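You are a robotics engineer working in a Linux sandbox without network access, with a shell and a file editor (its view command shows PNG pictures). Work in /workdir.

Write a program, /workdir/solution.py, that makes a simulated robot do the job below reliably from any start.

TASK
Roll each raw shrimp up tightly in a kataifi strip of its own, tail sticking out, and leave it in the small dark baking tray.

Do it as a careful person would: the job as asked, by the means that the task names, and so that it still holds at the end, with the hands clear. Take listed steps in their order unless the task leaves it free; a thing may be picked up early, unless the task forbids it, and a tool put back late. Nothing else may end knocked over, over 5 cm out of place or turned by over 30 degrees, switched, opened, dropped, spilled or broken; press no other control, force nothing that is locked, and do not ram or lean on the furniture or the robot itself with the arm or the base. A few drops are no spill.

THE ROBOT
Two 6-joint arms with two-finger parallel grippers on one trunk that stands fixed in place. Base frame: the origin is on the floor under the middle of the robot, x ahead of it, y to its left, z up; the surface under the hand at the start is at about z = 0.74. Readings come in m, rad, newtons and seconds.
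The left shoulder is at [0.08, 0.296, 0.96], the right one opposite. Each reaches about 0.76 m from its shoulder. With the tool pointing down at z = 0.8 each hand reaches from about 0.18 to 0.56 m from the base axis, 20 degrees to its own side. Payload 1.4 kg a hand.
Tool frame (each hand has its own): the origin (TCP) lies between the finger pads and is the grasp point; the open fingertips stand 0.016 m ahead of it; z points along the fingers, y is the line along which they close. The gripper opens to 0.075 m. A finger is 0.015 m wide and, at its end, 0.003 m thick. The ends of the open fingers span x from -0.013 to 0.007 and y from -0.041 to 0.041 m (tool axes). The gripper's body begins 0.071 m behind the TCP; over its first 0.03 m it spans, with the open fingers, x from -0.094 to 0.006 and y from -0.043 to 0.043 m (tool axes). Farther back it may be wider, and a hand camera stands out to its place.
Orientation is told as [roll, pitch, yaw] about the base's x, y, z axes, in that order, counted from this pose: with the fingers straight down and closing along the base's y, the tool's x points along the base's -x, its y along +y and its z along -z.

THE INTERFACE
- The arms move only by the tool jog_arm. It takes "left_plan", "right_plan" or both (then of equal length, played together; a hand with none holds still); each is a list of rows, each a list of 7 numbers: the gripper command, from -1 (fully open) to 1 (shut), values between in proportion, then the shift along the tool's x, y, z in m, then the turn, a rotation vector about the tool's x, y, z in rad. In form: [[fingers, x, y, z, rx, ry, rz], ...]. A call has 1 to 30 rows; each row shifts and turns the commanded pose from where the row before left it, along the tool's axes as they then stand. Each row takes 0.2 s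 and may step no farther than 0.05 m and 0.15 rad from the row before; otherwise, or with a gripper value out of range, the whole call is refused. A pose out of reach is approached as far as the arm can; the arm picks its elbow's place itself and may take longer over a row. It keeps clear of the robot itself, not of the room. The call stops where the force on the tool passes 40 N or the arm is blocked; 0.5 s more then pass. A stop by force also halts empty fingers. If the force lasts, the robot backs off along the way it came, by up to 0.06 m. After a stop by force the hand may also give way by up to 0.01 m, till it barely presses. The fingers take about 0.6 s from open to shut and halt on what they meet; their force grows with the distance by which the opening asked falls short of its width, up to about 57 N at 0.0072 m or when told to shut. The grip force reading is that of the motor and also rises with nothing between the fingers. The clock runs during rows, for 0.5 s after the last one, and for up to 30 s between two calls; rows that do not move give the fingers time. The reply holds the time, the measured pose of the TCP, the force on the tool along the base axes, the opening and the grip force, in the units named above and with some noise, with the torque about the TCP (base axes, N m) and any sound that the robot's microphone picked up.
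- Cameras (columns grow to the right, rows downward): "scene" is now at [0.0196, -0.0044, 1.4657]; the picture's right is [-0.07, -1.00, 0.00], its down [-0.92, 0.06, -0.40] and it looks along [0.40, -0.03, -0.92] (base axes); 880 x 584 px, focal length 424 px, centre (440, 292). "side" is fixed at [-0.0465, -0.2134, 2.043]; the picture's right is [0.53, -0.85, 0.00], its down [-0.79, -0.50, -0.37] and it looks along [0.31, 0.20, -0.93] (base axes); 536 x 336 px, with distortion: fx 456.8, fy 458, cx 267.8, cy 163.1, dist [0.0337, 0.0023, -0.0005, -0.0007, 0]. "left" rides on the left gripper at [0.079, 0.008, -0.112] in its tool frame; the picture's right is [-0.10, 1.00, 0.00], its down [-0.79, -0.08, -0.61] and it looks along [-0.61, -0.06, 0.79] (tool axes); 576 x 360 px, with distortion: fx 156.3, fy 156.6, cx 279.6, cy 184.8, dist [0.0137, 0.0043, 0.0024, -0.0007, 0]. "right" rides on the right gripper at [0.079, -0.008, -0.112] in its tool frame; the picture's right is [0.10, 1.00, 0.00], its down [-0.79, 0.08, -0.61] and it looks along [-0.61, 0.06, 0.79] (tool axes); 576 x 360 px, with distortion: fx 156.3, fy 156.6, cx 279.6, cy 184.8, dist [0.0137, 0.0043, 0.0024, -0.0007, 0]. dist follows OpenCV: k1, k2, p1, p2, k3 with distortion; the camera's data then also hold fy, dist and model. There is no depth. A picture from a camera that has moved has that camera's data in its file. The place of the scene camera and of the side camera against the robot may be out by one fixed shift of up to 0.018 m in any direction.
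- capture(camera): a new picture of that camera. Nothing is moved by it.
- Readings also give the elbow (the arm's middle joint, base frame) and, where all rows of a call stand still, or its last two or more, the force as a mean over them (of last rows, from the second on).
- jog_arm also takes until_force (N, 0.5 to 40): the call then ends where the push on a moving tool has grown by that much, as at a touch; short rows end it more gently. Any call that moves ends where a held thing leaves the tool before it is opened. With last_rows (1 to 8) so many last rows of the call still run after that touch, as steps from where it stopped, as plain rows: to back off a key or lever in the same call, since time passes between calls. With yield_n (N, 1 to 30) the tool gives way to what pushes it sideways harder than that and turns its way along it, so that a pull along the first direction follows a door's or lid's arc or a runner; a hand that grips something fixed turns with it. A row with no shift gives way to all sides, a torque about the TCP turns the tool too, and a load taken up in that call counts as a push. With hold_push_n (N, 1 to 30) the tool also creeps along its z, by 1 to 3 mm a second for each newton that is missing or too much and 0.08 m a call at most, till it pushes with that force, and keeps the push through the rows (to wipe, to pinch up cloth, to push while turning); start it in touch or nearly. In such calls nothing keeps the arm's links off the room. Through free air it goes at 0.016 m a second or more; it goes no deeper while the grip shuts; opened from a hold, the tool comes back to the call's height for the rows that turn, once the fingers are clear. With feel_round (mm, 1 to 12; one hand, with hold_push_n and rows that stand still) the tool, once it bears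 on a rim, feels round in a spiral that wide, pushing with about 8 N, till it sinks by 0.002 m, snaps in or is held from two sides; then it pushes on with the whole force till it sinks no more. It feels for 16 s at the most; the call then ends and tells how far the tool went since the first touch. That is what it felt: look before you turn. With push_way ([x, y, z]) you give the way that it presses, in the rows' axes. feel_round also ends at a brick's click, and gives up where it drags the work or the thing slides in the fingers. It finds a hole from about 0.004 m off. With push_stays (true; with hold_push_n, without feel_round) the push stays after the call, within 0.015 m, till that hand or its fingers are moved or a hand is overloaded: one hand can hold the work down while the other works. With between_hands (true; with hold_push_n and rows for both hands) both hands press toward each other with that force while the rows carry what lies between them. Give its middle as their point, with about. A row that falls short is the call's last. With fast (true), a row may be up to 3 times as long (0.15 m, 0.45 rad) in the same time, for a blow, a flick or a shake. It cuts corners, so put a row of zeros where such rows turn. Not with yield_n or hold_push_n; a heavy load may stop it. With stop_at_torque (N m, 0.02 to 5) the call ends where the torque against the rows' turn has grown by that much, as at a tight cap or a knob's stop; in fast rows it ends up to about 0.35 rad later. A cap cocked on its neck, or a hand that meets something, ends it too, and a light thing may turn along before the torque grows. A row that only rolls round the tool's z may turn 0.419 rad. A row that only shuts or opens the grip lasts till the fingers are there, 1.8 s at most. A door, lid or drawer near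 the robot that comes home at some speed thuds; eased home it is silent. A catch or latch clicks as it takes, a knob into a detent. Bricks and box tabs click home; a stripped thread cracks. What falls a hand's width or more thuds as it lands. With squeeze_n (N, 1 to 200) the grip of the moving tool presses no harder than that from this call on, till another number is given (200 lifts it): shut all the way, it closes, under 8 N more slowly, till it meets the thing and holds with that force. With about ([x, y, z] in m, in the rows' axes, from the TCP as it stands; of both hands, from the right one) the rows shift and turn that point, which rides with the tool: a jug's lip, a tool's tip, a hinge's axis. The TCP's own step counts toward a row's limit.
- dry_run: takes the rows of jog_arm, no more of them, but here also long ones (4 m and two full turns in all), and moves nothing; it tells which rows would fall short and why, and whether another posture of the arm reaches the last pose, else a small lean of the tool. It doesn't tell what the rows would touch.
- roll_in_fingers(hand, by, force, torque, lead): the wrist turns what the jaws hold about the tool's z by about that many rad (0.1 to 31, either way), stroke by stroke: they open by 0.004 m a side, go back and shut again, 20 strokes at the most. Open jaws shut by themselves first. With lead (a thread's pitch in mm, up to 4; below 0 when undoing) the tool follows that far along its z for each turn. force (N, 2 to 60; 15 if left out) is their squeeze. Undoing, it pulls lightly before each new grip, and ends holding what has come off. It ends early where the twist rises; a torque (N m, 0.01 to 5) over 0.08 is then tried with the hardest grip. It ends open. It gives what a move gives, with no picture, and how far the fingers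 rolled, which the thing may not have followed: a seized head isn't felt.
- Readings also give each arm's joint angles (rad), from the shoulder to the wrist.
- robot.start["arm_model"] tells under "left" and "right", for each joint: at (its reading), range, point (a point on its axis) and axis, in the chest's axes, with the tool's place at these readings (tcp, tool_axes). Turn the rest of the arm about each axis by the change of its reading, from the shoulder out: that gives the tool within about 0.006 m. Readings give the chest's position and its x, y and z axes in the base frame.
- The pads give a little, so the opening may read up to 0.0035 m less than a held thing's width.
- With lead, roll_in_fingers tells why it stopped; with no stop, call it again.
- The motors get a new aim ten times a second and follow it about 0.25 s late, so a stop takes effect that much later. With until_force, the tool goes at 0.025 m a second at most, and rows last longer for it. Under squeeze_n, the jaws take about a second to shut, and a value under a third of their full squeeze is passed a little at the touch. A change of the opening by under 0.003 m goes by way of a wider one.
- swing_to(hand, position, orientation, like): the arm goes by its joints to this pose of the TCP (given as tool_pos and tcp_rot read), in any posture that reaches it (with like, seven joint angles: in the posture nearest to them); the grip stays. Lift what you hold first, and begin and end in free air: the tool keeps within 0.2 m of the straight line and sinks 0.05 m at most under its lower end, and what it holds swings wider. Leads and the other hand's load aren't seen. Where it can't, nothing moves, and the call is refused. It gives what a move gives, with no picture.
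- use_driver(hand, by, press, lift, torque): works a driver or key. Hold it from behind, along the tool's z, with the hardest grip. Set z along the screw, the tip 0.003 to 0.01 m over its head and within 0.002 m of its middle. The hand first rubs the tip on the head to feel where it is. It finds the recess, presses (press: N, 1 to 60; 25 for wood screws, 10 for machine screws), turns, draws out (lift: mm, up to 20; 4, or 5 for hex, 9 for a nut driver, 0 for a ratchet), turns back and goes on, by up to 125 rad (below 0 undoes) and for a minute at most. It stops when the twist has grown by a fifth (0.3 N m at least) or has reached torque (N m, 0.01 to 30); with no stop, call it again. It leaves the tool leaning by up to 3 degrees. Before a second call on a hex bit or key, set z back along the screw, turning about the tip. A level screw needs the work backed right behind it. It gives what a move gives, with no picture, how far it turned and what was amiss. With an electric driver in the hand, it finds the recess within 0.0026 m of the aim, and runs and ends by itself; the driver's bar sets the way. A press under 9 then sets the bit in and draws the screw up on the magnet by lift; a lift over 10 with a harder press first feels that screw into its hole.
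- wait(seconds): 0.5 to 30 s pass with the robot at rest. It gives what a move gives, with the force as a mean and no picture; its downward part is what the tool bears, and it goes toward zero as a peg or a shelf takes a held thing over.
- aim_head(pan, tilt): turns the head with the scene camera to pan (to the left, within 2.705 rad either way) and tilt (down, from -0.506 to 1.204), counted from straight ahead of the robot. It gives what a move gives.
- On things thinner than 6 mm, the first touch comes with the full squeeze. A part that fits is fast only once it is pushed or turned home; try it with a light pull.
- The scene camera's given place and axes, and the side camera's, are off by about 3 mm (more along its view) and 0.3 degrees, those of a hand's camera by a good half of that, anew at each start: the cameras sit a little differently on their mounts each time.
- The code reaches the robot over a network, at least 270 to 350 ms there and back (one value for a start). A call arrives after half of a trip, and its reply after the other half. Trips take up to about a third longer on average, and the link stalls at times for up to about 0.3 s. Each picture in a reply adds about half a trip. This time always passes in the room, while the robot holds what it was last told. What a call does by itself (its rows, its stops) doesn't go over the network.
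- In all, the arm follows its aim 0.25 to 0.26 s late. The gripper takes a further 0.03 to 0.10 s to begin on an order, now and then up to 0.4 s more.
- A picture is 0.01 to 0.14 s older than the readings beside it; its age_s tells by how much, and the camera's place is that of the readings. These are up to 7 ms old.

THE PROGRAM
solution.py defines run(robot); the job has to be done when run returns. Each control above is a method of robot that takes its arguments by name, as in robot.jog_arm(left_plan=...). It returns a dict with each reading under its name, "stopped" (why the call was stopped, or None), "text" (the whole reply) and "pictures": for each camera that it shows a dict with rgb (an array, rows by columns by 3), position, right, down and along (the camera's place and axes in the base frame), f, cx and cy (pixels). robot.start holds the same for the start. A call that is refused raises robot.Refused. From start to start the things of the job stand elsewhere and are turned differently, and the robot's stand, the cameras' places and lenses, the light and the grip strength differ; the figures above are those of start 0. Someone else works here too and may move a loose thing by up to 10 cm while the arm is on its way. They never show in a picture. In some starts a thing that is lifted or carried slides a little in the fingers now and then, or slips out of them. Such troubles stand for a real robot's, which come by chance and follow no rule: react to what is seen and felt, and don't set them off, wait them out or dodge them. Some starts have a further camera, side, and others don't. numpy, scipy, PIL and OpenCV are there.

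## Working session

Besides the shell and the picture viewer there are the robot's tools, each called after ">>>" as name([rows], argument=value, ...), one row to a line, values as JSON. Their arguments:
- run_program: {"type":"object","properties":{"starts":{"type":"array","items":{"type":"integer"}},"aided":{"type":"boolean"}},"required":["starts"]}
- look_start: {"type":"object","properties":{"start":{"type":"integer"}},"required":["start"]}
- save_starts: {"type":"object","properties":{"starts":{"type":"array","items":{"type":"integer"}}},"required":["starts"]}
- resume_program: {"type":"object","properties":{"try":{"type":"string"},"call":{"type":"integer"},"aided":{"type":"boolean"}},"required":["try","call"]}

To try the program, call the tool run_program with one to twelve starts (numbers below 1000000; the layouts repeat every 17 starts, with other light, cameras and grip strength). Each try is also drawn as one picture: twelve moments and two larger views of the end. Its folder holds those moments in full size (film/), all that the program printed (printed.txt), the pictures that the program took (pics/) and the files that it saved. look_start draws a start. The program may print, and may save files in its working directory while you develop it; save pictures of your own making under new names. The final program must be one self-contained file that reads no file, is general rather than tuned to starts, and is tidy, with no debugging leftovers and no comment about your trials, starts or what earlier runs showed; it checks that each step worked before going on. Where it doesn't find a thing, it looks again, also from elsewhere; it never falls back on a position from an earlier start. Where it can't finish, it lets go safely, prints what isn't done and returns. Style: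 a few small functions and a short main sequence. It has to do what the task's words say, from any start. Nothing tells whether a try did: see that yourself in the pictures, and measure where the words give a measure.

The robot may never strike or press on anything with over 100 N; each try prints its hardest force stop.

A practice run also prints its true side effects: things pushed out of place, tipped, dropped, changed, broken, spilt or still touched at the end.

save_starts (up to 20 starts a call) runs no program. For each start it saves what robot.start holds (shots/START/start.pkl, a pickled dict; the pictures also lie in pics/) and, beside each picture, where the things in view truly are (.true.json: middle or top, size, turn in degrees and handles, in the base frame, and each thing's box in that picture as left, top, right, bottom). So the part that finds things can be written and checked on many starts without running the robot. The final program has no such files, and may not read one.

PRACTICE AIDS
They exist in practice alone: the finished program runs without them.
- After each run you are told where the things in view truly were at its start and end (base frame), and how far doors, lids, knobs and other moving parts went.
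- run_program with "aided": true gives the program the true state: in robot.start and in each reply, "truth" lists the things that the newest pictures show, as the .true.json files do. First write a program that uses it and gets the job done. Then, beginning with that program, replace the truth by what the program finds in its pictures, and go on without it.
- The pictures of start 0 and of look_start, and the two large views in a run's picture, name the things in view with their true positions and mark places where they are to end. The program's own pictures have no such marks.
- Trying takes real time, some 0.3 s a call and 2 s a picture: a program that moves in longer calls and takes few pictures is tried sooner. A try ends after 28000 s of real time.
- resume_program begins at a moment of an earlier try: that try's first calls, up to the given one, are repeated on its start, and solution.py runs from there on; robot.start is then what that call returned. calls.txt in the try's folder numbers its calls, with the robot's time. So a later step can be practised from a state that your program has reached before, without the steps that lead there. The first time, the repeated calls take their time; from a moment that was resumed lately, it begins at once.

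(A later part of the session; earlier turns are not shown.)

```bash
cd /workdir/dev; cat t.sh; cat p0_head.py; cat p3_roll.py
```

```text
cd /workdir/dev; cat p0_head.py p1_arm.py p2_see.py p3_roll.py | grep -v '#DBG' | sed 's/^def main(robot):/def run(robot):/' > ../solution.py
python3 -m pyflakes ../solution.py 2>/dev/null; python3 - <<'P'
import re,ast
s=open('/workdir/solution.py').read(); t=ast.parse(s)
names=set()
for n in ast.walk(t):
    if isinstance(n,(ast.FunctionDef,ast.ClassDef)): names.add(n.name)
for n in t.body:
    if isinstance(n,ast.Assign):
        for x in ast.walk(n.targets[0]):
            if isinstance(x,ast.Name): names.add(x.id)
print('unused:',[n for n in names if len(re.findall(r'\b'+n+r'\b',s))<2])
print(len(s.split('\n')),'lines; longest',max(map(len,s.split('\n'))))
P
"""Roll each shrimp up in its own kataifi strip and leave the rolls in the baking tray."""
from functools import partial
from itertools import product

import cv2
import numpy as np
from scipy import ndimage
from scipy.spatial.transform import Rotation

rad = np.radians
UP = np.array([0.0, 0.0, 1.0])
DOWN_POSE = np.diag([-1.0, 1.0, -1.0])
TIP = np.array([-0.003, 0.0, 0.016])       # middle of the fingertips in the tool frame
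HAND_CORNERS = np.array([[0.082, 0, -0.112], [-0.094, 0, -0.08], [0, 0.04, -0.08], [0, -0.04, -0.08]])   # camera and body
PLATE_EDGE = np.array([0.19, 0.872])       # they keep ahead of this x or above this z
SHOULDER_ROOM = 0.10                       # and this far from the arm's first joint
NEAREST_LANE = 0.314                       # least x at which a hand can work in the tray
OPEN = 0.075
WRIST_LAG = np.array([0, 0, 0, 0.45, 0.45, 0.45])          # in rows, behind the big joints
STICTION = rad([0.08, 0.2, 0.15, 0.5, 0.5, 0.5])
OUTWARD = rad([0, 10, -18, 8, 0, 0])       # change of the joints that takes the hand away from the trunk
JOINT_MARGIN, LEAST_ELBOW, EASY_ELBOW = rad(3), rad(28), rad(48)
ERROR_SPREAD = np.repeat([0.01, 0.06, 0.012, 0.001, 0.003], 3)   # big joints, wrist, base, camera place, camera turn

COUNTER_Z, BOARD_Z = 0.740, 0.762
BOARD_SIZE = np.array([0.26, 0.30])
STRIP_LENGTH, STRIP_WIDTH, STRIP_THICK = 0.23, 0.038, 0.002
SHRIMP_RADIUS = 0.0105
GRIP_TO_HEAD, GRIP_TO_TAIL = 0.0265, 0.0685                # from the thickest part, which the strip goes round
SHRIMP_TINT = np.array([-0.07, -0.105])    # log red/green and log green/blue, against the counter's
SHADED_TINT = np.array([-0.055, -0.08])    # of a shrimp in the shade of a hand
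STRIP_TINT = np.array([0.02, 0.235, 0.45])  # the same, and log brightness
TRAY_SIZE, TRAY_INSIDE = np.array([0.21, 0.17]), np.array([0.204, 0.164])
TRAY_FLOOR_Z, TRAY_RIM_Z = 0.744, 0.754
FLAP = 0.075                               # length of strip before the shrimp
FOLD_RADIUS = 0.0135                       # of a shrimp in its first layer
ROLL_RADIUS, LEAST_RADIUS = 0.0165, 0.014  # of a finished roll
SLEEVE_BULGE = 0.011                       # of the side of a roll that a hand's camera sees, over its axis
HEAD_TURNS = ((0.0, 1.05), (0.2, 1.0), (-0.2, 1.1), (0.0, 0.9))
OTHER_VIEWS = ((0, 0, 0.02), (0.02, 0.015, 0.03), (-0.015, -0.02, 0.03), (-0.03, 0, 0))   # shifts of a hand that looks again
GRIP_HEIGHT = 0.006                        # of the fingertips over what a gripped shrimp lies on
CARRY_DEPTH = 0.008                        # of the fingertips past the middle of a carried roll
TAILWARD = 0.005                           # it is held this far off its sleeve's middle, nearer to its balance
LEANS, ANY_LEANS, LOOK_TILT = rad([10, 15, 20, 25, 30, 5, 0]), rad(np.arange(-20, 36, 5)), rad(25)
PINCH_TILT, FOLD_TILT = rad(-6), rad(40)   # of a hand that takes the strip's end off the board, and over the shrimp
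FIRST_TILT, LAST_TILT = rad(-18), rad(42)  # between which the hand turns a roll that it holds
SCOOP_TILTS = rad([-30, -24, -18, -14])    # of a hand that takes an end which overhangs the board, best first
CARRY_TILTS = ((-15, -10, -5, 0), (-15, 0, 20, -30), (0, -20, 20, -35))   # degrees, best first: to take, lift and carry a roll
PASSING_TILTS, SETTING_TILTS = (-10, 5, 20), (42, 35, 28)                 # and to set it on the board, or at the tray's wall
EASY_END = 0.43                            # x at which a strip's far end is easily worked on
WALL_GAP = 0.003                           # left between a roll and the tray's wall
LANE_PLAY, MOST_STEER = 0.014, rad(10)     # by which a roll may stray and be turned from its lane as it is wound
PINCH, DOUBLE_PINCH = 0.0012, 0.0022       # openings that hold one layer of strip, or two, without cutting into it
BITE = 0.022                               # length of a flat end that is pushed up between the fingers
WIPE_OPENINGS = (0.02, 0.03, 0.03, 0.03, 0.03)
BARE_WIDTH, WRAPPED_WIDTH = 0.0222, 0.02   # a grip on a bare shrimp is narrower than the one, on a roll wider than the other
GENTLE = 4                                 # squeeze on food, N


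class Stuck(Exception):
    """A step that cannot be done."""


# ---------------------------------------------------------------- geometry

def turn(vector):
    return Rotation.from_rotvec(vector).as_matrix()


def turn_of(matrix):
    return Rotation.from_matrix(matrix).as_rotvec()


def unit(vector):
    return vector / np.linalg.norm(vector, axis=-1, keepdims=True)


def heading(angle):
    return np.array([np.cos(angle), np.sin(angle), 0.0])


def wrapped(angle, period=2 * np.pi):
    return (angle + period / 2) % period - period / 2


def squared_up(matrix):
    u, _, vt = np.linalg.svd(matrix)
    return u @ vt


def pose(point, yaw, tilt=0.0, lean=0.0):
    """Fingertip place and attitude: tilt leans the hand along its closing line, lean toward its camera."""
    return np.array([*point, yaw, tilt, lean], float)


def raised(place, by):
    return place + np.r_[UP * by, 0, 0, 0]


def leaning(places, lean):
    return [np.r_[place[:5], lean] for place in places]


def attitude(place):
    return Rotation.from_euler("ZXY", [place[3], -place[4], -place[5]]).as_matrix() @ DOWN_POSE


class Frame:
    """A level frame: a point, and a heading along which its first axis runs."""

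    def __init__(self, point, yaw):
        self.point, self.yaw = np.array(point, float), float(yaw)
        self.axes = turn(UP * yaw)

    def at(self, along=0.0, across=0.0, up=0.0):
        return self.point + self.axes @ [along, across, up]

    def local(self, points):
        return (points - self.point) @ self.axes


class View:
    """A picture with the place and the lens of its camera."""

    def __init__(self, picture):
        self.rgb = np.asarray(picture["rgb"], np.float32)
        self.position = np.array(picture["position"], float)
        self.axes = squared_up(np.array([picture["right"], picture["down"], picture["along"]], float).T)
        self.lens = np.array([[picture["f"], 0, picture["cx"]], [0, picture.get("fy", picture["f"]), picture["cy"]],
                              [0, 0, 1]], float)
        self.distortion = np.array(picture.get("dist", np.zeros(5)), float)
        self.white = np.zeros(3)

    def pixels(self, points):
        x, y, z = np.moveaxis((points - self.position) @ self.axes, -1, 0)
        x, y = (np.clip(v / np.maximum(z, 1e-4), -3, 3) for v in (x, y))
        k1, k2, p1, p2, k3 = self.distortion
        r2 = x * x + y * y
        gain = 1 + r2 * (k1 + r2 * (k2 + r2 * k3))
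        x, y = x * gain + 2 * p1 * x * y + p2 * (r2 + 2 * x * x), y * gain + p1 * (r2 + 2 * y * y) + 2 * p2 * x * y
        return np.stack([x, y], -1) * self.lens.diagonal()[:2] + self.lens[:2, 2]

    def rays(self, pixels):
        """Directions through these pixels, in the camera's own axes."""
        flat = cv2.undistortPoints(np.float64(pixels).reshape(-1, 1, 2), self.lens, self.distortion)[:, 0]
        return np.c_[flat, np.ones(len(flat))]

    def colours(self, points):
        """Colours seen at a grid of points; black outside the picture."""
        return cv2.remap(self.rgb, self.pixels(points).astype(np.float32), None, cv2.INTER_LINEAR)

    def tints(self, points):
        return tint_of(self.colours(points)) - self.white


def tint_of(rgb):
    """Red against green, green against blue, and brightness, as logarithms."""
    return np.log(rgb + 4) @ np.float32([[1, 0, 0], [-1, 1, 1], [0, -1, 0]])


def grid(frame, along, across, cell):
    """Points of a level grid in this frame, between the given bounds."""
    a, b = np.meshgrid(np.arange(*along, cell), np.arange(*across, cell), indexing="ij")
    return frame.point + a[..., None] * frame.axes[:, 0] + b[..., None] * frame.axes[:, 1]


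def board_corners(board, margin=0.0):
    return np.array([board.at(*(BOARD_SIZE / 2 + margin) * signs) for signs in ((-1, -1), (1, -1), (1, 1), (-1, 1))])


def board_edges(view, board, reach):
    """Where the wood ends within so many pixels of the board's sides: their numbers, and rays in the camera's axes."""
    wood = view.colours(grid(board, (-0.1, 0.1), (-0.12, 0.12), 0.005)).reshape(-1, 3)
    ratio = np.exp(0.45 * np.percentile(tint_of(wood[wood[:, 0] >= min(40, wood[:, 0].max())])[:, 0], 60))
    picture = cv2.GaussianBlur(view.rgb, (0, 0), 0.7)
    picture = picture[..., 0] - ratio * picture[..., 1]
    corners, steps, sides, pixels = board_corners(board), np.arange(-reach - 5, reach + 5.1, 0.5), [], [np.zeros((0, 2))]
    for side, (start, end) in enumerate(zip(corners, np.roll(corners, -1, 0))):
        if np.cross(end - start, view.position - start)[2] < -0.001:
            continue                       # seen from outside, the board's flank blurs its edge
        line = view.pixels(start + np.linspace(0.04, 0.96, 60)[:, None] * (end - start))
        outward = unit(np.gradient(line, axis=0) + 1e-9) @ [[0, 1], [-1, 0]]
        spots = line[:, None] + steps[:, None] * outward[:, None]
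        red = ndimage.map_coordinates(picture, spots[..., ::-1].transpose(2, 0, 1), order=1, cval=np.nan)
        spans = np.lib.stride_tricks.sliding_window_view(red, 21, axis=1)
        inner, outer = spans[..., 2:8].mean(2), spans[..., 13:].mean(2)
        beyond = np.fmax.accumulate(outer[:, ::-1], axis=1)[:, ::-1]
        drop = np.nan_to_num(inner - np.clip(outer + beyond, 0, None) + (spans[..., 9] - spans[..., 11]) / 2)
        for row, best in enumerate(drop.argmax(1)):
            high, low = inner[row, best], outer[row, best]
            if drop[row, best] > 8 and high > 8 and low < 0.25 * high and beyond[row, best] < 0.5 * high:
                past = np.clip((spans[row, best, 5:16] - low) / (high - low), 0, 1).sum() - 5.5
                sides.append(side)
                pixels.append(spots[row, best + 10][None] + 0.5 * past * outward[row])
    return np.array(sides, int), unit(view.rays(np.vstack(pixels))) if sides else np.zeros((0, 3))


def edge_misses(position, axes, sides, rays, board):
    """The angles by which these rays of a camera pass their sides of the board."""
    corners = board_corners(board) - position
    return np.sum(rays @ axes.T * unit(np.cross(np.roll(corners, -1, 0), corners))[sides], axis=1)


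def robust_fit(misses, values, spread, scales):
    """The values that make most misses small; spread tells how far from zero each is expected."""
    for scale in scales:
        now = misses(values)
        slopes = np.array([misses(values + 1e-6 * e) - now for e in np.eye(len(values))]).T / 1e-6
        weights = 1 / (1 + (now / scale) ** 2) ** 2 / 0.025 ** 2
        values = values - np.linalg.solve(slopes.T @ (slopes * weights[:, None]) + np.diag(spread ** -2.0),
                                          slopes.T @ (weights * now) + values / spread ** 2)
    return values




# ---------------------------------------------------------------- getting ready

class Lane(Frame):
    """A line on the board or in the tray along which a roll runs."""

    def sense(self, arm):
        """Which way round this arm's hand closes along the lane."""
        return 1 if np.sin(self.yaw + arm.side * np.pi / 4) > 0 else -1

    def hand(self, arm, along=0.0, up=0.0, tilt=0.0, depth=0.0, across=0.0, lean=LEANS[0]):
        """Pose of a hand that closes along the lane, tilted forward, with its fingertips depth past the point."""
        sense = self.sense(arm)
        point = self.at(along - depth * np.sin(tilt), across, up - depth * np.cos(tilt))
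        return pose(point, wrapped(self.yaw - sense * np.pi / 2), sense * tilt, lean)

    def back_finger(self, arm, along, up, tilt, opening, lean=LEANS[0]):
        """The same, told by the tip of the finger that trails."""
        return self.hand(arm, along + opening / 2 * np.cos(tilt), up - opening / 2 * np.sin(tilt), tilt, lean=lean)


class Bench:
    """Both arms, the head camera, and the board as it was last seen."""

    def __init__(self, robot):
        self.robot, self.board = robot, None
        self.left, self.right = Arm(robot, "left"), Arm(robot, "right")

    def park(self, *arms):
        """Lift these hands and put them aside, out of the head camera's view of the work."""
        for arm in arms:
            beside = arm.side * self.board.point[1] + 0.34 if self.board else 0
            aside = pose([0.31, arm.side * max(0.30, beside), 0.98], 0)
            if arm.place[2] < BOARD_Z + 0.05:
                arm.move(raised(arm.place, 0.04), free=True)
            if not np.allclose(arm.place, aside, atol=0.02):
                arm.travel(aside)

    def other(self, arm):
        return self.right if arm is self.left else self.left

    def easiest(self, poses, what, leans=LEANS, enough=EASY_ELBOW):
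        """The arm and the first lean with which the elbow is bent enough in these poses, or else most; they are a function of the arm."""
        def ease(choice):
            return min(choice[1].ease(*leaning(poses(choice[1]), choice[0])), enough)

        nearer = self.left if poses(self.left)[0][1] > 0 else self.right
        lean, arm = max(product(leans, (nearer, self.other(nearer))), key=ease)
        if not ease((lean, arm)):
            raise Stuck(what + " is out of reach")
        return arm, lean

    def survey(self, find, trouble):
        """What find makes of a picture of the whole counter; the head turns for further looks if need be."""
        self.park(self.right, self.left)
        for pan, tilt in HEAD_TURNS:
            self.robot.aim_head(pan=pan, tilt=tilt)
            view = View(self.robot.capture(camera="scene")["pictures"]["scene"])
            board = find_board(view)
            self.board = board or self.board
            if found := board and find(view, board):
                return found
        raise Stuck(trouble)


def need(found, trouble):
    if found is None:
        raise Stuck(trouble)
    return found


def calibrate(arm, board, strips):
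    """Learn the arm's errors from close views of the board's outline and a touch on it. False if too little fits."""
    arm.error[:], arm.sightings, fitting = 0, [], 0
    for up, tilt, least in ((0.11, 0, 0), (0.05, 20, 15), (0.05, -35, 0), (0.04, 0, 0)):
        for lean in rad(np.arange(least, 40, 5)):
            point = board.at(0, arm.side * (0.135 - 0.076 * np.cos(lean) - 0.128 * np.sin(lean)))
< truncated lines 308-613 >
...   def finger(along, up, opening):
        return hand(along + opening / 2 * np.cos(tilt), up - opening / 2 * np.sin(tilt), tilt)

    low = max(FOLD_RADIUS - CARRY_DEPTH + FOLD_RADIUS * np.sin(tilt), 0.003)
    arm.move(finger(-0.024, 0.045, 0.056), opening=0.056, free=True)
    arm.move(finger(-0.024, low + 0.006, 0.056), finger(-0.022, low, 0.056), finger(-0.011, low, 0.048), finger(-0.011, low, 0.033),
             opening=[0.056, 0.056, 0.048, 0.033], step=[0.008, 0.003, 0.003, 0.003])
    return arm.width / 2 + 0.001 if arm.grip(0, GENTLE) > WRAPPED_WIDTH else None


def carry_legs(arm, roll, goal, tilts, lean, aside=0.0):
    """Poses that take a roll, lift it till its loose end hangs, bring it over the goal, and lay that end out."""
    start, end = partial(roll.hand, arm, lean=lean), partial(goal.hand, arm, lean=lean)
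    loose = STRIP_LENGTH - FLAP
    return ([start(-0.03, 0, tilts[0]), start(-0.03, 0.06, tilts[0]), start(0.02, 0.05, tilts[0])],
            [start(0.03, loose + 0.025, tilts[1])],
            [end(loose + 0.03, loose + 0.04, tilts[2], across=aside)],
            [end(0.055, 0.045, tilts[3], across=aside / 4), end(0.014, 0.025, tilts[3]), end(0, 0.013, tilts[3])])


def plan_carry(arm, roll, goal, last_tilts):
    """The tilts for the four legs and the lean with which the arm best carries this roll, and its strain; or None."""
    for least, lean in product(rad([42, 1]), LEANS):
        tilts = []
        for leg, choices in enumerate((*CARRY_TILTS, last_tilts)):
            easy = (tilt for tilt in rad(choices) if arm.ease(*carry_legs(arm, roll, goal, [tilt] * 4, lean)[leg]) > least)
            tilts.append(next(easy, None))
            if tilts[-1] is None:
                break
        else:
            return tilts, lean, max(lean, LEANS[0]) - least / 2


def carry_roll(arm, roll, goal, tail_side, last_tilts, aside=0.0):
    """Take the folded shrimp by its sleeve and set it down at the start of the goal lane, with its loose end laid out."""
    tilts, lean, _ = need(plan_carry(arm, roll, goal, last_tilts), "the roll cannot be carried within reach")
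    goal = Lane(goal.at(across=tail_side * TAILWARD), goal.yaw)
    behind = roll.hand(arm, -0.03, 0, tilts[0], lean=lean)
    arm.travel(raised(behind, 0.06), 0.004)
    roll.point[2] = arm.feel(behind)
    note('carry', arm.name, np.degrees([*tilts, lean]).round(), 'floor %.1f' % (1000 * (roll.point[2] - BOARD_Z))) #DBG
    arm.move(raised(behind, 0.045))
    for _ in range(4):
        arm.move(roll.hand(arm, 0, 0.06, tilts[0], lean=lean), opening=OPEN, free=True)
        roll = need(arm.seek(find_roll, roll, FOLD_RADIUS), "the folded shrimp is not to be seen")
        roll.point = roll.at(across=tail_side * TAILWARD)
        taking, lifting, hanging, laying = carry_legs(arm, roll, goal, tilts, lean, tail_side * aside)
        radius = pinch_sleeve(partial(roll.hand, arm, lean=lean), arm, tilts[0])
        tell(arm, roll, 'pinched') #DBG
        if radius and arm.move(taking[-1], *lifting) and arm.holds():
            break
        arm.grip(0.04)
    else:
        raise Stuck("the folded shrimp cannot be lifted")
    for _ in range(3):
        if arm.travel(*hanging):
            break
    if arm.width < WRAPPED_WIDTH:
        raise Stuck("the folded shrimp slipped out of the fingers")
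    arm.move(*laying[:2], free=True, step=[0.014, 0.01])
    tell(arm, goal, 'over') #DBG
    if arm.width < WRAPPED_WIDTH:          # it has slipped out over its goal, where the next step looks for it
        return
    hand = partial(goal.hand, arm, tilt=tilts[3], lean=lean)
    up = radius + 0.003 + 0.009 * abs(np.sin(tilts[3]))
    arm.move(hand(0.004, up + 0.004, depth=CARRY_DEPTH), hand(0, up, depth=CARRY_DEPTH), step=0.004)
    tell(arm, goal, 'down') #DBG
    let_go(arm, hand(0, up, depth=-0.018), hand(0, radius, depth=-0.035), opening=0.06)
    tell(arm, goal, 'left') #DBG
    side_view(arm, goal, 'left') #DBG


def hand_over(bench, roll, seat, tail_side):
    """Turn the roll with the left hand so that it lies across the board, where the right one can take it to its seat."""
    left, right, board = bench.left, bench.right, bench.board
    yaw = wrapped(roll.yaw + np.pi / 2)
    goals = [Lane(board.at(max(along, 0.33 - board.point[0])) - back * heading(yaw), yaw)
             for along in (-0.06, -0.085) for back in (0.02, 0.05, 0.08, -0.01, -0.04)]

    def strain(goal):
        plans = plan_carry(left, roll, goal, PASSING_TILTS), plan_carry(right, goal, seat, SETTING_TILTS)
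        return np.inf if None in plans else plans[0][2] + plans[1][2] + plans[1][0][0] - plans[1][0][3]

    goal = min(goals, key=strain)
    bench.park(right)
    carry_roll(left, roll, goal, tail_side, PASSING_TILTS)
    bench.park(left)
    return goal


def wall_lane(tray, yaw, middle):
    """The lane that leaves a side wall of the tray with about this heading and has the tray's middle so far across."""
    yaw = tray.yaw + np.pi / 2 * np.sign(np.sin(yaw - tray.yaw))
    return Lane(Frame(tray.point, yaw).at(-TRAY_INSIDE[1] / 2, -middle), yaw)


def choose_wall(bench, yaw, tail_side, end):
    """A lane from the side wall of the tray that suits the right hand's hold on a roll with this heading, near one end."""
    tray = bench.survey(find_tray, "the tray is not to be seen")
    sense = np.sign(np.sin(yaw - Lane(tray.point, yaw).hand(bench.right)[3]))
    room = TRAY_INSIDE[0] / 2 - LANE_PLAY - (GRIP_TO_TAIL if tail_side * end * sense < 0 else GRIP_TO_HEAD + 0.009)
    middle = sense * max(end * room, NEAREST_LANE - tray.point[0])
    return wall_lane(tray, sense * np.pi / 2, middle), middle


def measure_wall(arm, wall, middle):
    """The lane from the wall as it is seen and felt from close by, or None if the tray is not there."""
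    lean = need(arm.least_lean(wall.hand(arm, 0.04), wall.hand(arm, 0.04, 0.06)), "the tray is out of reach")
    arm.travel(wall.hand(arm, FOLD_RADIUS, FOLD_RADIUS, LOOK_TILT, -0.06, lean=lean), 0.06)
    if (wall := arm.seek(find_wall, wall, middle)) is None:
        return None
    spot = wall.hand(arm, 0.04, lean=lean)
    arm.move(raised(spot, 0.04), opening=0.004, swing=0.12, free=True)
    wall.point[2] = arm.feel(spot)
    note('tray floor %.1f' % (1000 * (wall.point[2] - TRAY_FLOOR_Z))) #DBG
    arm.move(raised(spot, 0.03), wall.hand(arm, FOLD_RADIUS, FOLD_RADIUS, LOOK_TILT, -0.035, lean=lean), opening=0.06, free=True)
    wall = find_wall(arm.look(), wall, middle) or wall
    arm.move(raised(arm.place, 0.03))
    return wall


def ride_over(arm, roll, radius, first, press, lean):
    """Roll forward under the leading fingertip, from this angle off the top, till both fingers can close on the roll.

    Returns how far the roll has run."""
    angles = np.linspace(first, np.pi / 2 + FIRST_TILT, 9)
    runs = radius * (angles - first)
    outs = radius + np.interp(angles, [max(first, 0) + rad(20), angles[-1]], [-press, 0.0035])
    widths = np.maximum(2 * radius * np.sin(angles - FIRST_TILT) + 0.004, 0.012)

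    def finger(angle, run, out, width):
        return roll.back_finger(arm, run + out * np.sin(angle), radius + out * np.cos(angle), FIRST_TILT, -width - 0.003, lean)

    arm.move(raised(finger(first, 0, radius + 0.006, widths[0]), 0.012), opening=widths[0], swing=0.14, free=True)
    arm.move(finger(first, 0, radius + 0.004, widths[0]), *map(finger, angles, runs, outs, widths), opening=[widths[0], *widths], step=0.005)
    return runs[-1]


def stroke_poses(arm, lane, lean=0.0):
    """The extreme poses of a stroke that starts under this lane's first point."""
    return [lane.hand(arm, along, up, tilt, lean=lean)
            for along, up, tilt in ((-0.015, 0.02, FIRST_TILT), (0.0, 0.013, LAST_TILT), (0.045, 0.013, LAST_TILT))]


def steered(arm, lane, veer, lean):
    """The lane, turned toward a strip that veers off it, so that the layers come to lie on one another."""
    lanes = (Lane(lane.point, lane.yaw + share * np.clip(veer, -MOST_STEER, MOST_STEER)) for share in (1, 0.5))
    return next((turned for turned in lanes if arm.reaches(*stroke_poses(arm, turned, lean))), lane)


def stroke(arm, wall, roll, radius, length, press, lean):
    """Roll the roll forward by about this length and bring it back to the wall. Returns its radius as felt, or None if it was missed."""
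    turning = length / (radius + 0.002) - np.pi / 2
    first = np.clip(LAST_TILT - turning, rad(-20), rad(30))
    last = np.clip(turning + first, rad(20), LAST_TILT)
    run = ride_over(arm, roll, radius, first, press, lean)
    tell(arm, roll, '  rode %.0f' % (1000 * run)) #DBG
    across = np.clip(wall.local(roll.at(run + radius * (last - FIRST_TILT)))[1], -LANE_PLAY, LANE_PLAY)
    hand, back = (partial(lane.hand, arm, lean=lean) for lane in (roll, Lane(wall.at(WALL_GAP, across), roll.yaw)))
    if arm.grip(0, GENTLE) < WRAPPED_WIDTH:
        note('MISSED %.0f' % (1000 * arm.width)) #DBG
        let_go(arm, hand(run, radius, FIRST_TILT, -0.022), back(radius, radius, LOOK_TILT, -0.035), opening=0.06)
        return None
    radius, tilts = arm.width / 2 + 0.001, np.linspace(FIRST_TILT, last, 8)
    rolling = [hand(run + radius * (tilt - FIRST_TILT), radius + up, tilt, -0.001) for tilt, up in zip(tilts, np.linspace(0, 0.002, 8))]
    arm.move(*rolling[1:], raised(rolling[-1], 0.004), back(radius, radius + 0.006, last, -0.001), back(radius, radius + 0.0015, last, -0.001),
             step=0.006, swing=0.2)
    tell(arm, wall, '  back') #DBG
    let_go(arm, back(radius, radius, last, -0.022), back(radius, radius, LOOK_TILT, -0.035), opening=0.06)
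    return radius


def look_in_tray(bench, wall, middle, across, radius, lean):
    """The lane from the wall and the roll as they now lie. The roll is sought at the wall first, then farther out."""
    arm = bench.right
    for _ in range(3):
        for along, back in ((radius, 0.035), (0.05, 0.055), (0.09, 0.055), (radius, 0.065)):
            arm.move(wall.hand(arm, along, radius, LOOK_TILT, -back, across, lean), opening=0.06, free=True)
            view = arm.look()
            if (seen := find_wall(view, wall, middle)) is None:
                continue
            Lane.moved = wall.local(seen.point)[0] #DBG
            wall = Lane(seen.point, wall.yaw + 0.5 * (seen.yaw - wall.yaw))
            if roll := find_roll(view, Lane(wall.at(along, across), wall.yaw), radius):
                return wall, roll
        floor, across = wall.point[2], 0.0
        wall = wall_lane(bench.survey(find_tray, "the tray is not to be seen"), wall.yaw, middle)
        wall.point[2] = floor
        arm.travel(wall.hand(arm, 0.04, 0.07, LOOK_TILT, lean=lean))
    raise Stuck("the roll is not to be seen in the tray")


def wound_up(loose, before):
    """Whether no strip is left. A short end hides under the roll, so it also counts how much there was a stroke ago."""
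    return loose < 0.033 if before < 0.033 else loose < 0.022 and before < 0.055


def wind(bench, wall, middle, radius=FOLD_RADIUS, before=STRIP_LENGTH):
    """Roll forward and draw back to the wall, which keeps the roll from unwinding, until no strip is left.

    Returns the wall's lane as it was last seen."""
    arm, across, idle, missed = bench.right, 0.0, 0, 0
    lean = need(arm.least_lean(*stroke_poses(arm, Lane(wall.at(0.015), wall.yaw)), leans=np.sort(LEANS)), "the tray is out of reach")
    note('lean %.0f' % np.degrees(lean)) #DBG
    for _ in range(14):
        wall, roll = look_in_tray(bench, wall, middle, across, radius, lean)
        tell_cycle(arm, wall, roll, Lane.moved, radius) #DBG
        if missed > 2:
            raise Stuck("the fingers keep missing the roll")
        if wound_up(roll.loose, before):
            return need(wall if radius > LEAST_RADIUS else None, "the strip has not wound round its shrimp")
        before, idle = roll.loose, (idle + 1 if roll.loose > before - 0.006 else 0)
        along, across, _ = wall.local(roll.point)
        lane = steered(arm, Lane(wall.at(max(along + 0.003, radius), across), wall.yaw), roll.veer, lean)
        note('  steer %.0f %.0f' % tuple(np.degrees([roll.veer, lane.yaw - wall.yaw]))) #DBG
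        felt = stroke(arm, wall, lane, radius, before - 0.008 + 0.008 * idle, 0.003 + 0.001 * min(idle, 2), lean)
        radius, missed = (felt, 0) if felt else (radius, missed + 1)
        across = np.clip(across, -LANE_PLAY, LANE_PLAY)
    raise Stuck("the strip does not wind up")


def roll_up(bench, second):
    """Lay a shrimp on the next strip, fold the strip over it, carry both to the tray and wind the rest of the strip on."""
    lane = ready_strip(bench)
    set_way(bench, lane) #DBG
    for _ in range(4):
        lane, shrimp = lay_shrimp(bench, lane)
        if roll := fold_flap(bench, lane, shrimp):
            break
    else:
        raise Stuck("the strip does not stay folded over its shrimp")
    tail_side = -np.sign(np.sin(shrimp.yaw - lane.yaw))
    for _ in range(3):
        wall, middle = choose_wall(bench, roll.yaw + second * np.pi / 2, tail_side, 1 if second else -1)
        if wall := measure_wall(bench.right, wall, middle):
            break
    else:
        raise Stuck("the tray is not to be seen from close by")
    seat = Lane(wall.at(FOLD_RADIUS - 0.001), wall.yaw)
    if second:
        roll = hand_over(bench, roll, seat, tail_side)
    carry_roll(bench.right, roll, seat, tail_side, SETTING_TILTS, 0.005)
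    wall = wind(bench, wall, middle)
    end_view(bench.right, wall) #DBG
    return wall, middle


def check_roll(bench, wall, middle):
    """Look at a finished roll once more, and wind it up again if it has come open."""
    arm = bench.right
    arm.move(raised(arm.place, 0.04), free=True)
    lean = need(arm.least_lean(wall.hand(arm, 0.04, 0.06)), "the tray is out of reach")
    arm.travel(wall.hand(arm, 0.04, 0.07, LOOK_TILT, lean=lean))
    note('check') #DBG
    wind(bench, wall, middle, ROLL_RADIUS, 0.0)


def set_down(arm):
    """Lower what this hand still holds to the height of the board, and let go."""
    arm.restart()
    if arm.holds():
        arm.travel(np.r_[arm.place[:2], BOARD_Z + 0.015, arm.place[3:]], step=0.015)
    arm.grip(0.05)


def main(robot):
    bench, finished = Bench(robot), []

    def attempt(what, step, *arguments):
        try:
            return step(*arguments)
        except (Stuck, robot.Refused) as reason:
            print(f"Not done: {what}, since {reason}")
            note("STUCK", reason) #DBG
            set_down(bench.right)
            set_down(bench.left)

    if attempt("both rolls", get_ready, bench):
        for second in (0, 1):
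            if second not in V('rolls', (0, 1)): continue #DBG
            finished.append(attempt(f"roll {second + 1}", roll_up, bench, second))
    if len(finished) == 2 and finished[0]:
        attempt("roll 1", check_roll, bench, *finished[0])
    bench.park(bench.right, bench.left)
    bench.survey(find_tray, '') #DBG
```

```bash
cd /workdir/dev; cat p1_arm.py; wc -l p*.py
```

```text
# ---------------------------------------------------------------- the arms

class Arm:
    """One arm, steered by where its fingertips truly are."""

    def __init__(self, robot, name):
        self.robot, self.name = robot, name
        self.side = 1 if name == "left" else -1
        model, chest = robot.start["arm_model"][name], np.array(robot.start["chest position"])
        self.used = np.linalg.norm(model["axis"], axis=1) > 0.5
        self.zero, ranges, self.axes = (np.array(model[k])[self.used] for k in ("at", "range", "axis"))
        self.limits = np.array([ranges[:, 0] + JOINT_MARGIN, ranges[:, 1] - JOINT_MARGIN])
        self.limits[0, 2] = LEAST_ELBOW
        self.pivots = np.array(model["point"])[self.used] + chest
        self.tool = np.array(model["tcp"]) + chest, squared_up(np.array(model["tool_axes"]).T)
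        self.lever = self.forward(np.array([0, 0.4, 1.5, 1.24, 1.57, 0]))[2][:3, 3:]
        self.error = np.zeros(15)          # true minus read, in the order of ERROR_SPREAD
        self.sightings = []                # joint angles, with the board's outline as seen from there
        self.sag = np.zeros(6)             # commanded minus reached joint angles
        self.opening = OPEN
        self.white = np.zeros(3)
        self.read(robot.start)
        self.restart()
        view, (point, axes) = View(robot.start["pictures"][name]), self.aim
        self.mount = axes.T @ (view.position - point), axes.T @ view.axes

    def read(self, reply):
        self.reply, self.width = reply, reply[self.name + "_width"]
        axes = Rotation.from_euler("xyz", reply[self.name + "_tcp_rot"]).as_matrix() @ DOWN_POSE
        self.joints = self.inverse(reply[self.name + "_tool_pos"], axes, np.array(reply[self.name + "_joint angles"])[self.used])[0]

    def restart(self):
        """Go on from the measured pose, which a stop makes the commanded one."""
        self.aim = self.forward(self.joints)[:2]
        self.goal, self.going = self.joints, np.zeros(6)
        self.place = self.true_place(self.joints)

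    def forward(self, joints):
        """TCP, tool axes and Jacobian at these joint angles."""
        axes, shift, hinges, pivots = np.eye(3), np.zeros(3), [], []
        for axis, pivot, step in zip(self.axes, self.pivots, turn(unit(self.axes) * (joints - self.zero)[:, None])):
            hinges.append(axes @ axis)
            pivots.append(axes @ pivot + shift)
            axes = axes @ step
            shift = pivots[-1] - axes @ pivot
        point = axes @ self.tool[0] + shift
        return point, axes @ self.tool[1], np.c_[np.cross(hinges, point - pivots), hinges].T

    def inverse(self, point, axes, joints, low=-np.inf, high=np.inf):
        """Joint angles within these bounds for a TCP pose, and by how much they miss it. The attitude gives way first."""
        weight = np.repeat([1.0, 0.05], 3)
        for _ in range(30):
            here, turned, jacobian = self.forward(joints)
            miss = weight * np.r_[point - here, turn_of(axes @ turned.T)]
            jacobian = jacobian * weight[:, None]
            jacobian = jacobian * np.where(miss @ jacobian > 0, joints < high, joints > low)
            step = np.linalg.solve(jacobian.T @ jacobian + 1e-6 * np.eye(6), miss @ jacobian)
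            if (longest := np.abs(step).max()) < 1e-4:
                break
            joints = np.clip(joints + step * min(1.0, 0.3 / longest), low, high)
        return joints, np.linalg.norm(miss)

    def solve(self, place, seed=None):
        """Joint readings that bring the fingertips to this pose, and by how much they miss it."""
        if seed is None:
            swing = -self.side * np.arctan2(*(place[:3] - self.pivots[0])[1::-1])
            seed = np.array([swing, 0.6, 1.5, 0.9, 1.5, wrapped(self.side * place[3] + swing)])
        axes, offset = attitude(place), self.error[:6]
        joints, miss = self.inverse(place[:3] - axes @ TIP - self.base_shift(self.error), axes,
                                    np.clip(seed, *self.limits) + offset, *(self.limits + offset))
        return joints - offset, miss

    def cramped(self, joints):
        """Whether the hand is too near the trunk or the shoulder at these joint angles."""
        point, axes, _ = self.forward(joints)
        corners = point + HAND_CORNERS @ axes.T
        return np.any(np.all(corners[:, ::2] < PLATE_EDGE, axis=1) | (np.hypot(*(corners - self.pivots[0]).T[:2]) < SHOULDER_ROOM))

    def ease(self, *places):
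        """The least bend of the elbow in these poses, as far as more helps; 0 if one is out of reach or cramped."""
        bend = EASY_ELBOW
        for place in places:
            joints, miss = self.solve(place)
            if miss > 5e-4 or self.cramped(joints):
                return 0.0
            bend = min(bend, joints[2])
        return bend

    def reaches(self, *places):
        return self.ease(*places) > 0

    def least_lean(self, *places, leans=LEANS):
        """The first lean with which all these poses are reached with ease, or else best; None if there is none."""
        lean = max(leans, key=lambda lean: self.ease(*leaning(places, lean)))
        return lean if self.reaches(*leaning(places, lean)) else None

    def base_shift(self, error):
        """Wrist errors turn the hand but hardly shift the fingertips while they point down; this makes up for it."""
        return error[6:9] - self.lever @ error[3:6]

    def true_tool(self, joints, error):
        point, axes, _ = self.forward(joints + error[:6])
        return point + self.base_shift(error), axes

    def true_camera(self, joints, error):
        point, axes = self.true_tool(joints, error)
        return point + axes @ (self.mount[0] + error[9:12]), axes @ turn(error[12:]) @ self.mount[1]

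    def true_place(self, joints):
        point, axes = self.true_tool(joints, self.error)
        yaw, tilt, lean = Rotation.from_matrix(axes @ DOWN_POSE).as_euler("ZXY")
        expected = self.side * (joints[5] - joints[0])
        return pose(point + axes @ TIP, expected + wrapped(yaw - expected), -tilt, -lean)

    def rows(self, goals, widths):
        """Rows that lead each joint by its lag and friction, so that the fingertips keep to the path."""
        goals = np.vstack([goals[:1], goals, goals[-1:], goals[-1:]])
        speeds = (goals[2:] - goals[:-2]) / 2
        goals = (goals[2:] + 4 * goals[1:-1] + goals[:-2]) / 6
        rows = []
        for goal, speed, width in zip(goals, speeds, widths + widths[-1:]):
            self.going = np.clip(self.going + speed / STICTION, -1, 1)
            point, axes, _ = self.forward(goal + WRIST_LAG * speed + STICTION * self.going + self.sag)
            shift, swing = self.aim[1].T @ (point - self.aim[0]), turn_of(self.aim[1].T @ axes)
            parts = int(max(np.linalg.norm(shift) / 0.049, np.linalg.norm(swing) / 0.148)) + 1
            for part in range(parts):
                piece = turn(swing * part / parts).T @ shift / parts
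                rows.append([float(1 - 2 * width / OPEN), *map(float, piece), *map(float, swing / parts)])
            self.aim = point, axes
        return rows

    def play(self, rows, **options):
        self.read(self.robot.jog_arm(**{self.name + "_plan": rows}, **options))
        if self.reply["stopped"] or "short" in self.reply["text"]:
            note("STOP", self.name, (self.reply["stopped"] or "")[:90], [l[60:190] for l in self.reply["text"].split("\n") if "short" in l]) #DBG
            self.restart()
            if "robot's body" in self.reply["text"]:
                self.read(self.robot.jog_arm(**{self.name + "_plan": [[rows[0][0], *map(float, 0.03 * self.aim[1][0]), 0.0, 0.0, 0.0]]}))
                self.restart()
            return False
        return True

    def follow(self, goals, widths, free, thin=False):
        """Play these joint goals and openings, one for each row. True if nothing stopped the arm.

        A thin thing shifts in the fingers without being lost, so a stop for that reason does not end the move."""
        self.opening, place, first = widths[-1], self.place, 0
        while first < len(goals) - 1:
            count, before = 28, (self.aim, self.going)
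            while len(rows := self.rows(goals[first:first + count + 1], widths[first:first + count + 1])) > 30:
                count, (self.aim, self.going) = count - 1, before
            if not self.play(rows):
                if not (thin and "left the tool" in (self.reply["stopped"] or "")):
                    return False
                count = 1 + np.abs(goals[first:first + count] - self.joints).sum(1).argmin()
            first += count
        self.goal, self.place = goals[-1], place
        if free:
            self.sag = np.clip(self.sag + 0.25 * np.clip(self.goal - self.joints, -0.02, 0.02), -0.05, 0.05)
        return True

    def move(self, *places, opening=None, step=0.02, swing=0.07, free=False, thin=False):
        """Move along straight legs through these poses; an opening of 0 keeps the grip shut."""
        goals, widths, start = [self.goal], [self.opening], self.place
        openings, steps = (np.broadcast_to(v, len(places)) for v in (self.opening if opening is None else opening, step))
        for place, width, step in zip(places, openings, steps):
            leg, before = place - start, widths[-1]
            leg[3] = wrapped(leg[3])
            count = int(np.ceil(max(np.linalg.norm(leg[:3]) / step, np.linalg.norm(leg[3:]) / swing, 1e-9)))
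            for share in np.arange(1, count + 1) / count:
                goal, miss = self.solve(start + share * leg, goals[-1])
                if miss > 0.03:
                    raise Stuck("the " + self.name + " hand's way leads out of its reach")
                goals.append(goal)
                widths.append(before + share * (width - before) if before else width)
            start = place
        self.place = start
        return self.follow(np.array(goals), widths, free, thin)

    def travel(self, place, opening=None, step=0.04):
        """Go to a pose through free air, by the joints; the way bows outward where the hand would be cramped."""
        goal = self.solve(place)[0]
        count = int(max(np.abs(goal - self.goal).max() / 0.11, np.linalg.norm((place - self.place)[:3]) / step)) + 2
        goals = np.linspace(self.goal, goal, count + 1)
        if any(map(self.cramped, goals[1:-1])):
            note('BOWS', self.name, (self.place[:3] * 1000).round(), (place[:3] * 1000).round()) #DBG
            goals += np.sqrt(np.abs(np.sin(np.linspace(0, np.pi, count + 1))))[:, None] * OUTWARD
        self.place = place
        return self.follow(goals, [self.opening if opening is None else opening] * (count + 1), True)

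    def feel(self, place):
        """Lower the fingers in small steps onto the surface expected at this pose. Returns the surface's height."""
        place = raised(place, self.corner(place) + 0.009)
        self.move(place, free=True)
        idle = self.reply[self.name + "_wrist_force"][2]
        for depth in np.arange(0.002, 0.03, 0.002):
            if not self.move(raised(place, -depth)) or self.reply[self.name + "_wrist_force"][2] > idle + 7:
                break
        return self.true_place(self.joints)[2] - self.corner(place)

    def corner(self, place):
        """How far the lowest corner of a finger lies under the middle of the fingertips."""
        return self.opening / 2 * abs(np.sin(place[4])) + 0.0075 * abs(np.sin(place[5]))

    def grip(self, opening, force=200):
        """Set the opening; 0 shuts with this force. Returns the width reached."""
        self.opening = opening
        self.play([[1 - 2 * opening / OPEN] + [0.0] * 6] * 2, squeeze_n=force)
        return self.width

    def holds(self):
        return self.opening == 0 and self.width > 0.015

    def look(self):
        """A new view from the hand's camera, put at the place where that camera truly is."""
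        before = 0
        for _ in range(4):                 # a picture is older than its readings, so it counts once the next one is alike
            view = View(self.robot.capture(camera=self.name)["pictures"][self.name])
            shades = np.log(cv2.resize(view.rgb[..., 1], None, fx=1 / 6, fy=1 / 6, interpolation=cv2.INTER_AREA) + 20)
            if np.std(shades - before) < 0.04:
                break
            before = shades
        axes = view.axes @ self.mount[1].T
        self.joints = self.inverse(view.position - axes @ self.mount[0], axes, self.joints)[0]
        view.position, view.axes = self.true_camera(self.joints, self.error)
        view.white = self.white
        return view

    def seek(self, find, *hints):
        """What find makes of the hand's view, or None. The hand rises and shifts for further looks if need be."""
        home, found = self.place, find(self.look(), *hints)
        for shift in OTHER_VIEWS:
            if not found and self.reaches(place := home + np.r_[shift, 0, 0, 0]):
                self.move(place, free=True)
                found = find(self.look(), *hints)
        return found

    def learn_from(self, view, board):
        """Refit the arm's errors to all its views of the board. Returns how many edge points of this view fit."""
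        self.sightings.append((self.joints, view))
        for reach in (35, 15, 8, 4) if len(self.sightings) < 4 else (10, 4):
            edges = []
            for joints, seen in self.sightings:
                seen.position, seen.axes = self.true_camera(joints, self.error)
                edges.append((joints, board_edges(seen, board, reach)))

            def misses(error):
                return np.concatenate([edge_misses(*self.true_camera(j, error), *found, board) for j, found in edges])

            self.error = robust_fit(misses, self.error, ERROR_SPREAD, np.geomspace(reach / 150, reach / 600, 4))
        self.place = self.true_place(self.goal)
        view.position, view.axes = self.true_camera(self.joints, self.error)
        return np.sum(np.abs(edge_misses(view.position, view.axes, *edges[-1][1], board)) < 0.012)


  214 p0_head.py
  255 p1_arm.py
  175 p2_see.py
  668 p3_roll.py
   14 pin.py
   22 probe.py
 1348 total
```

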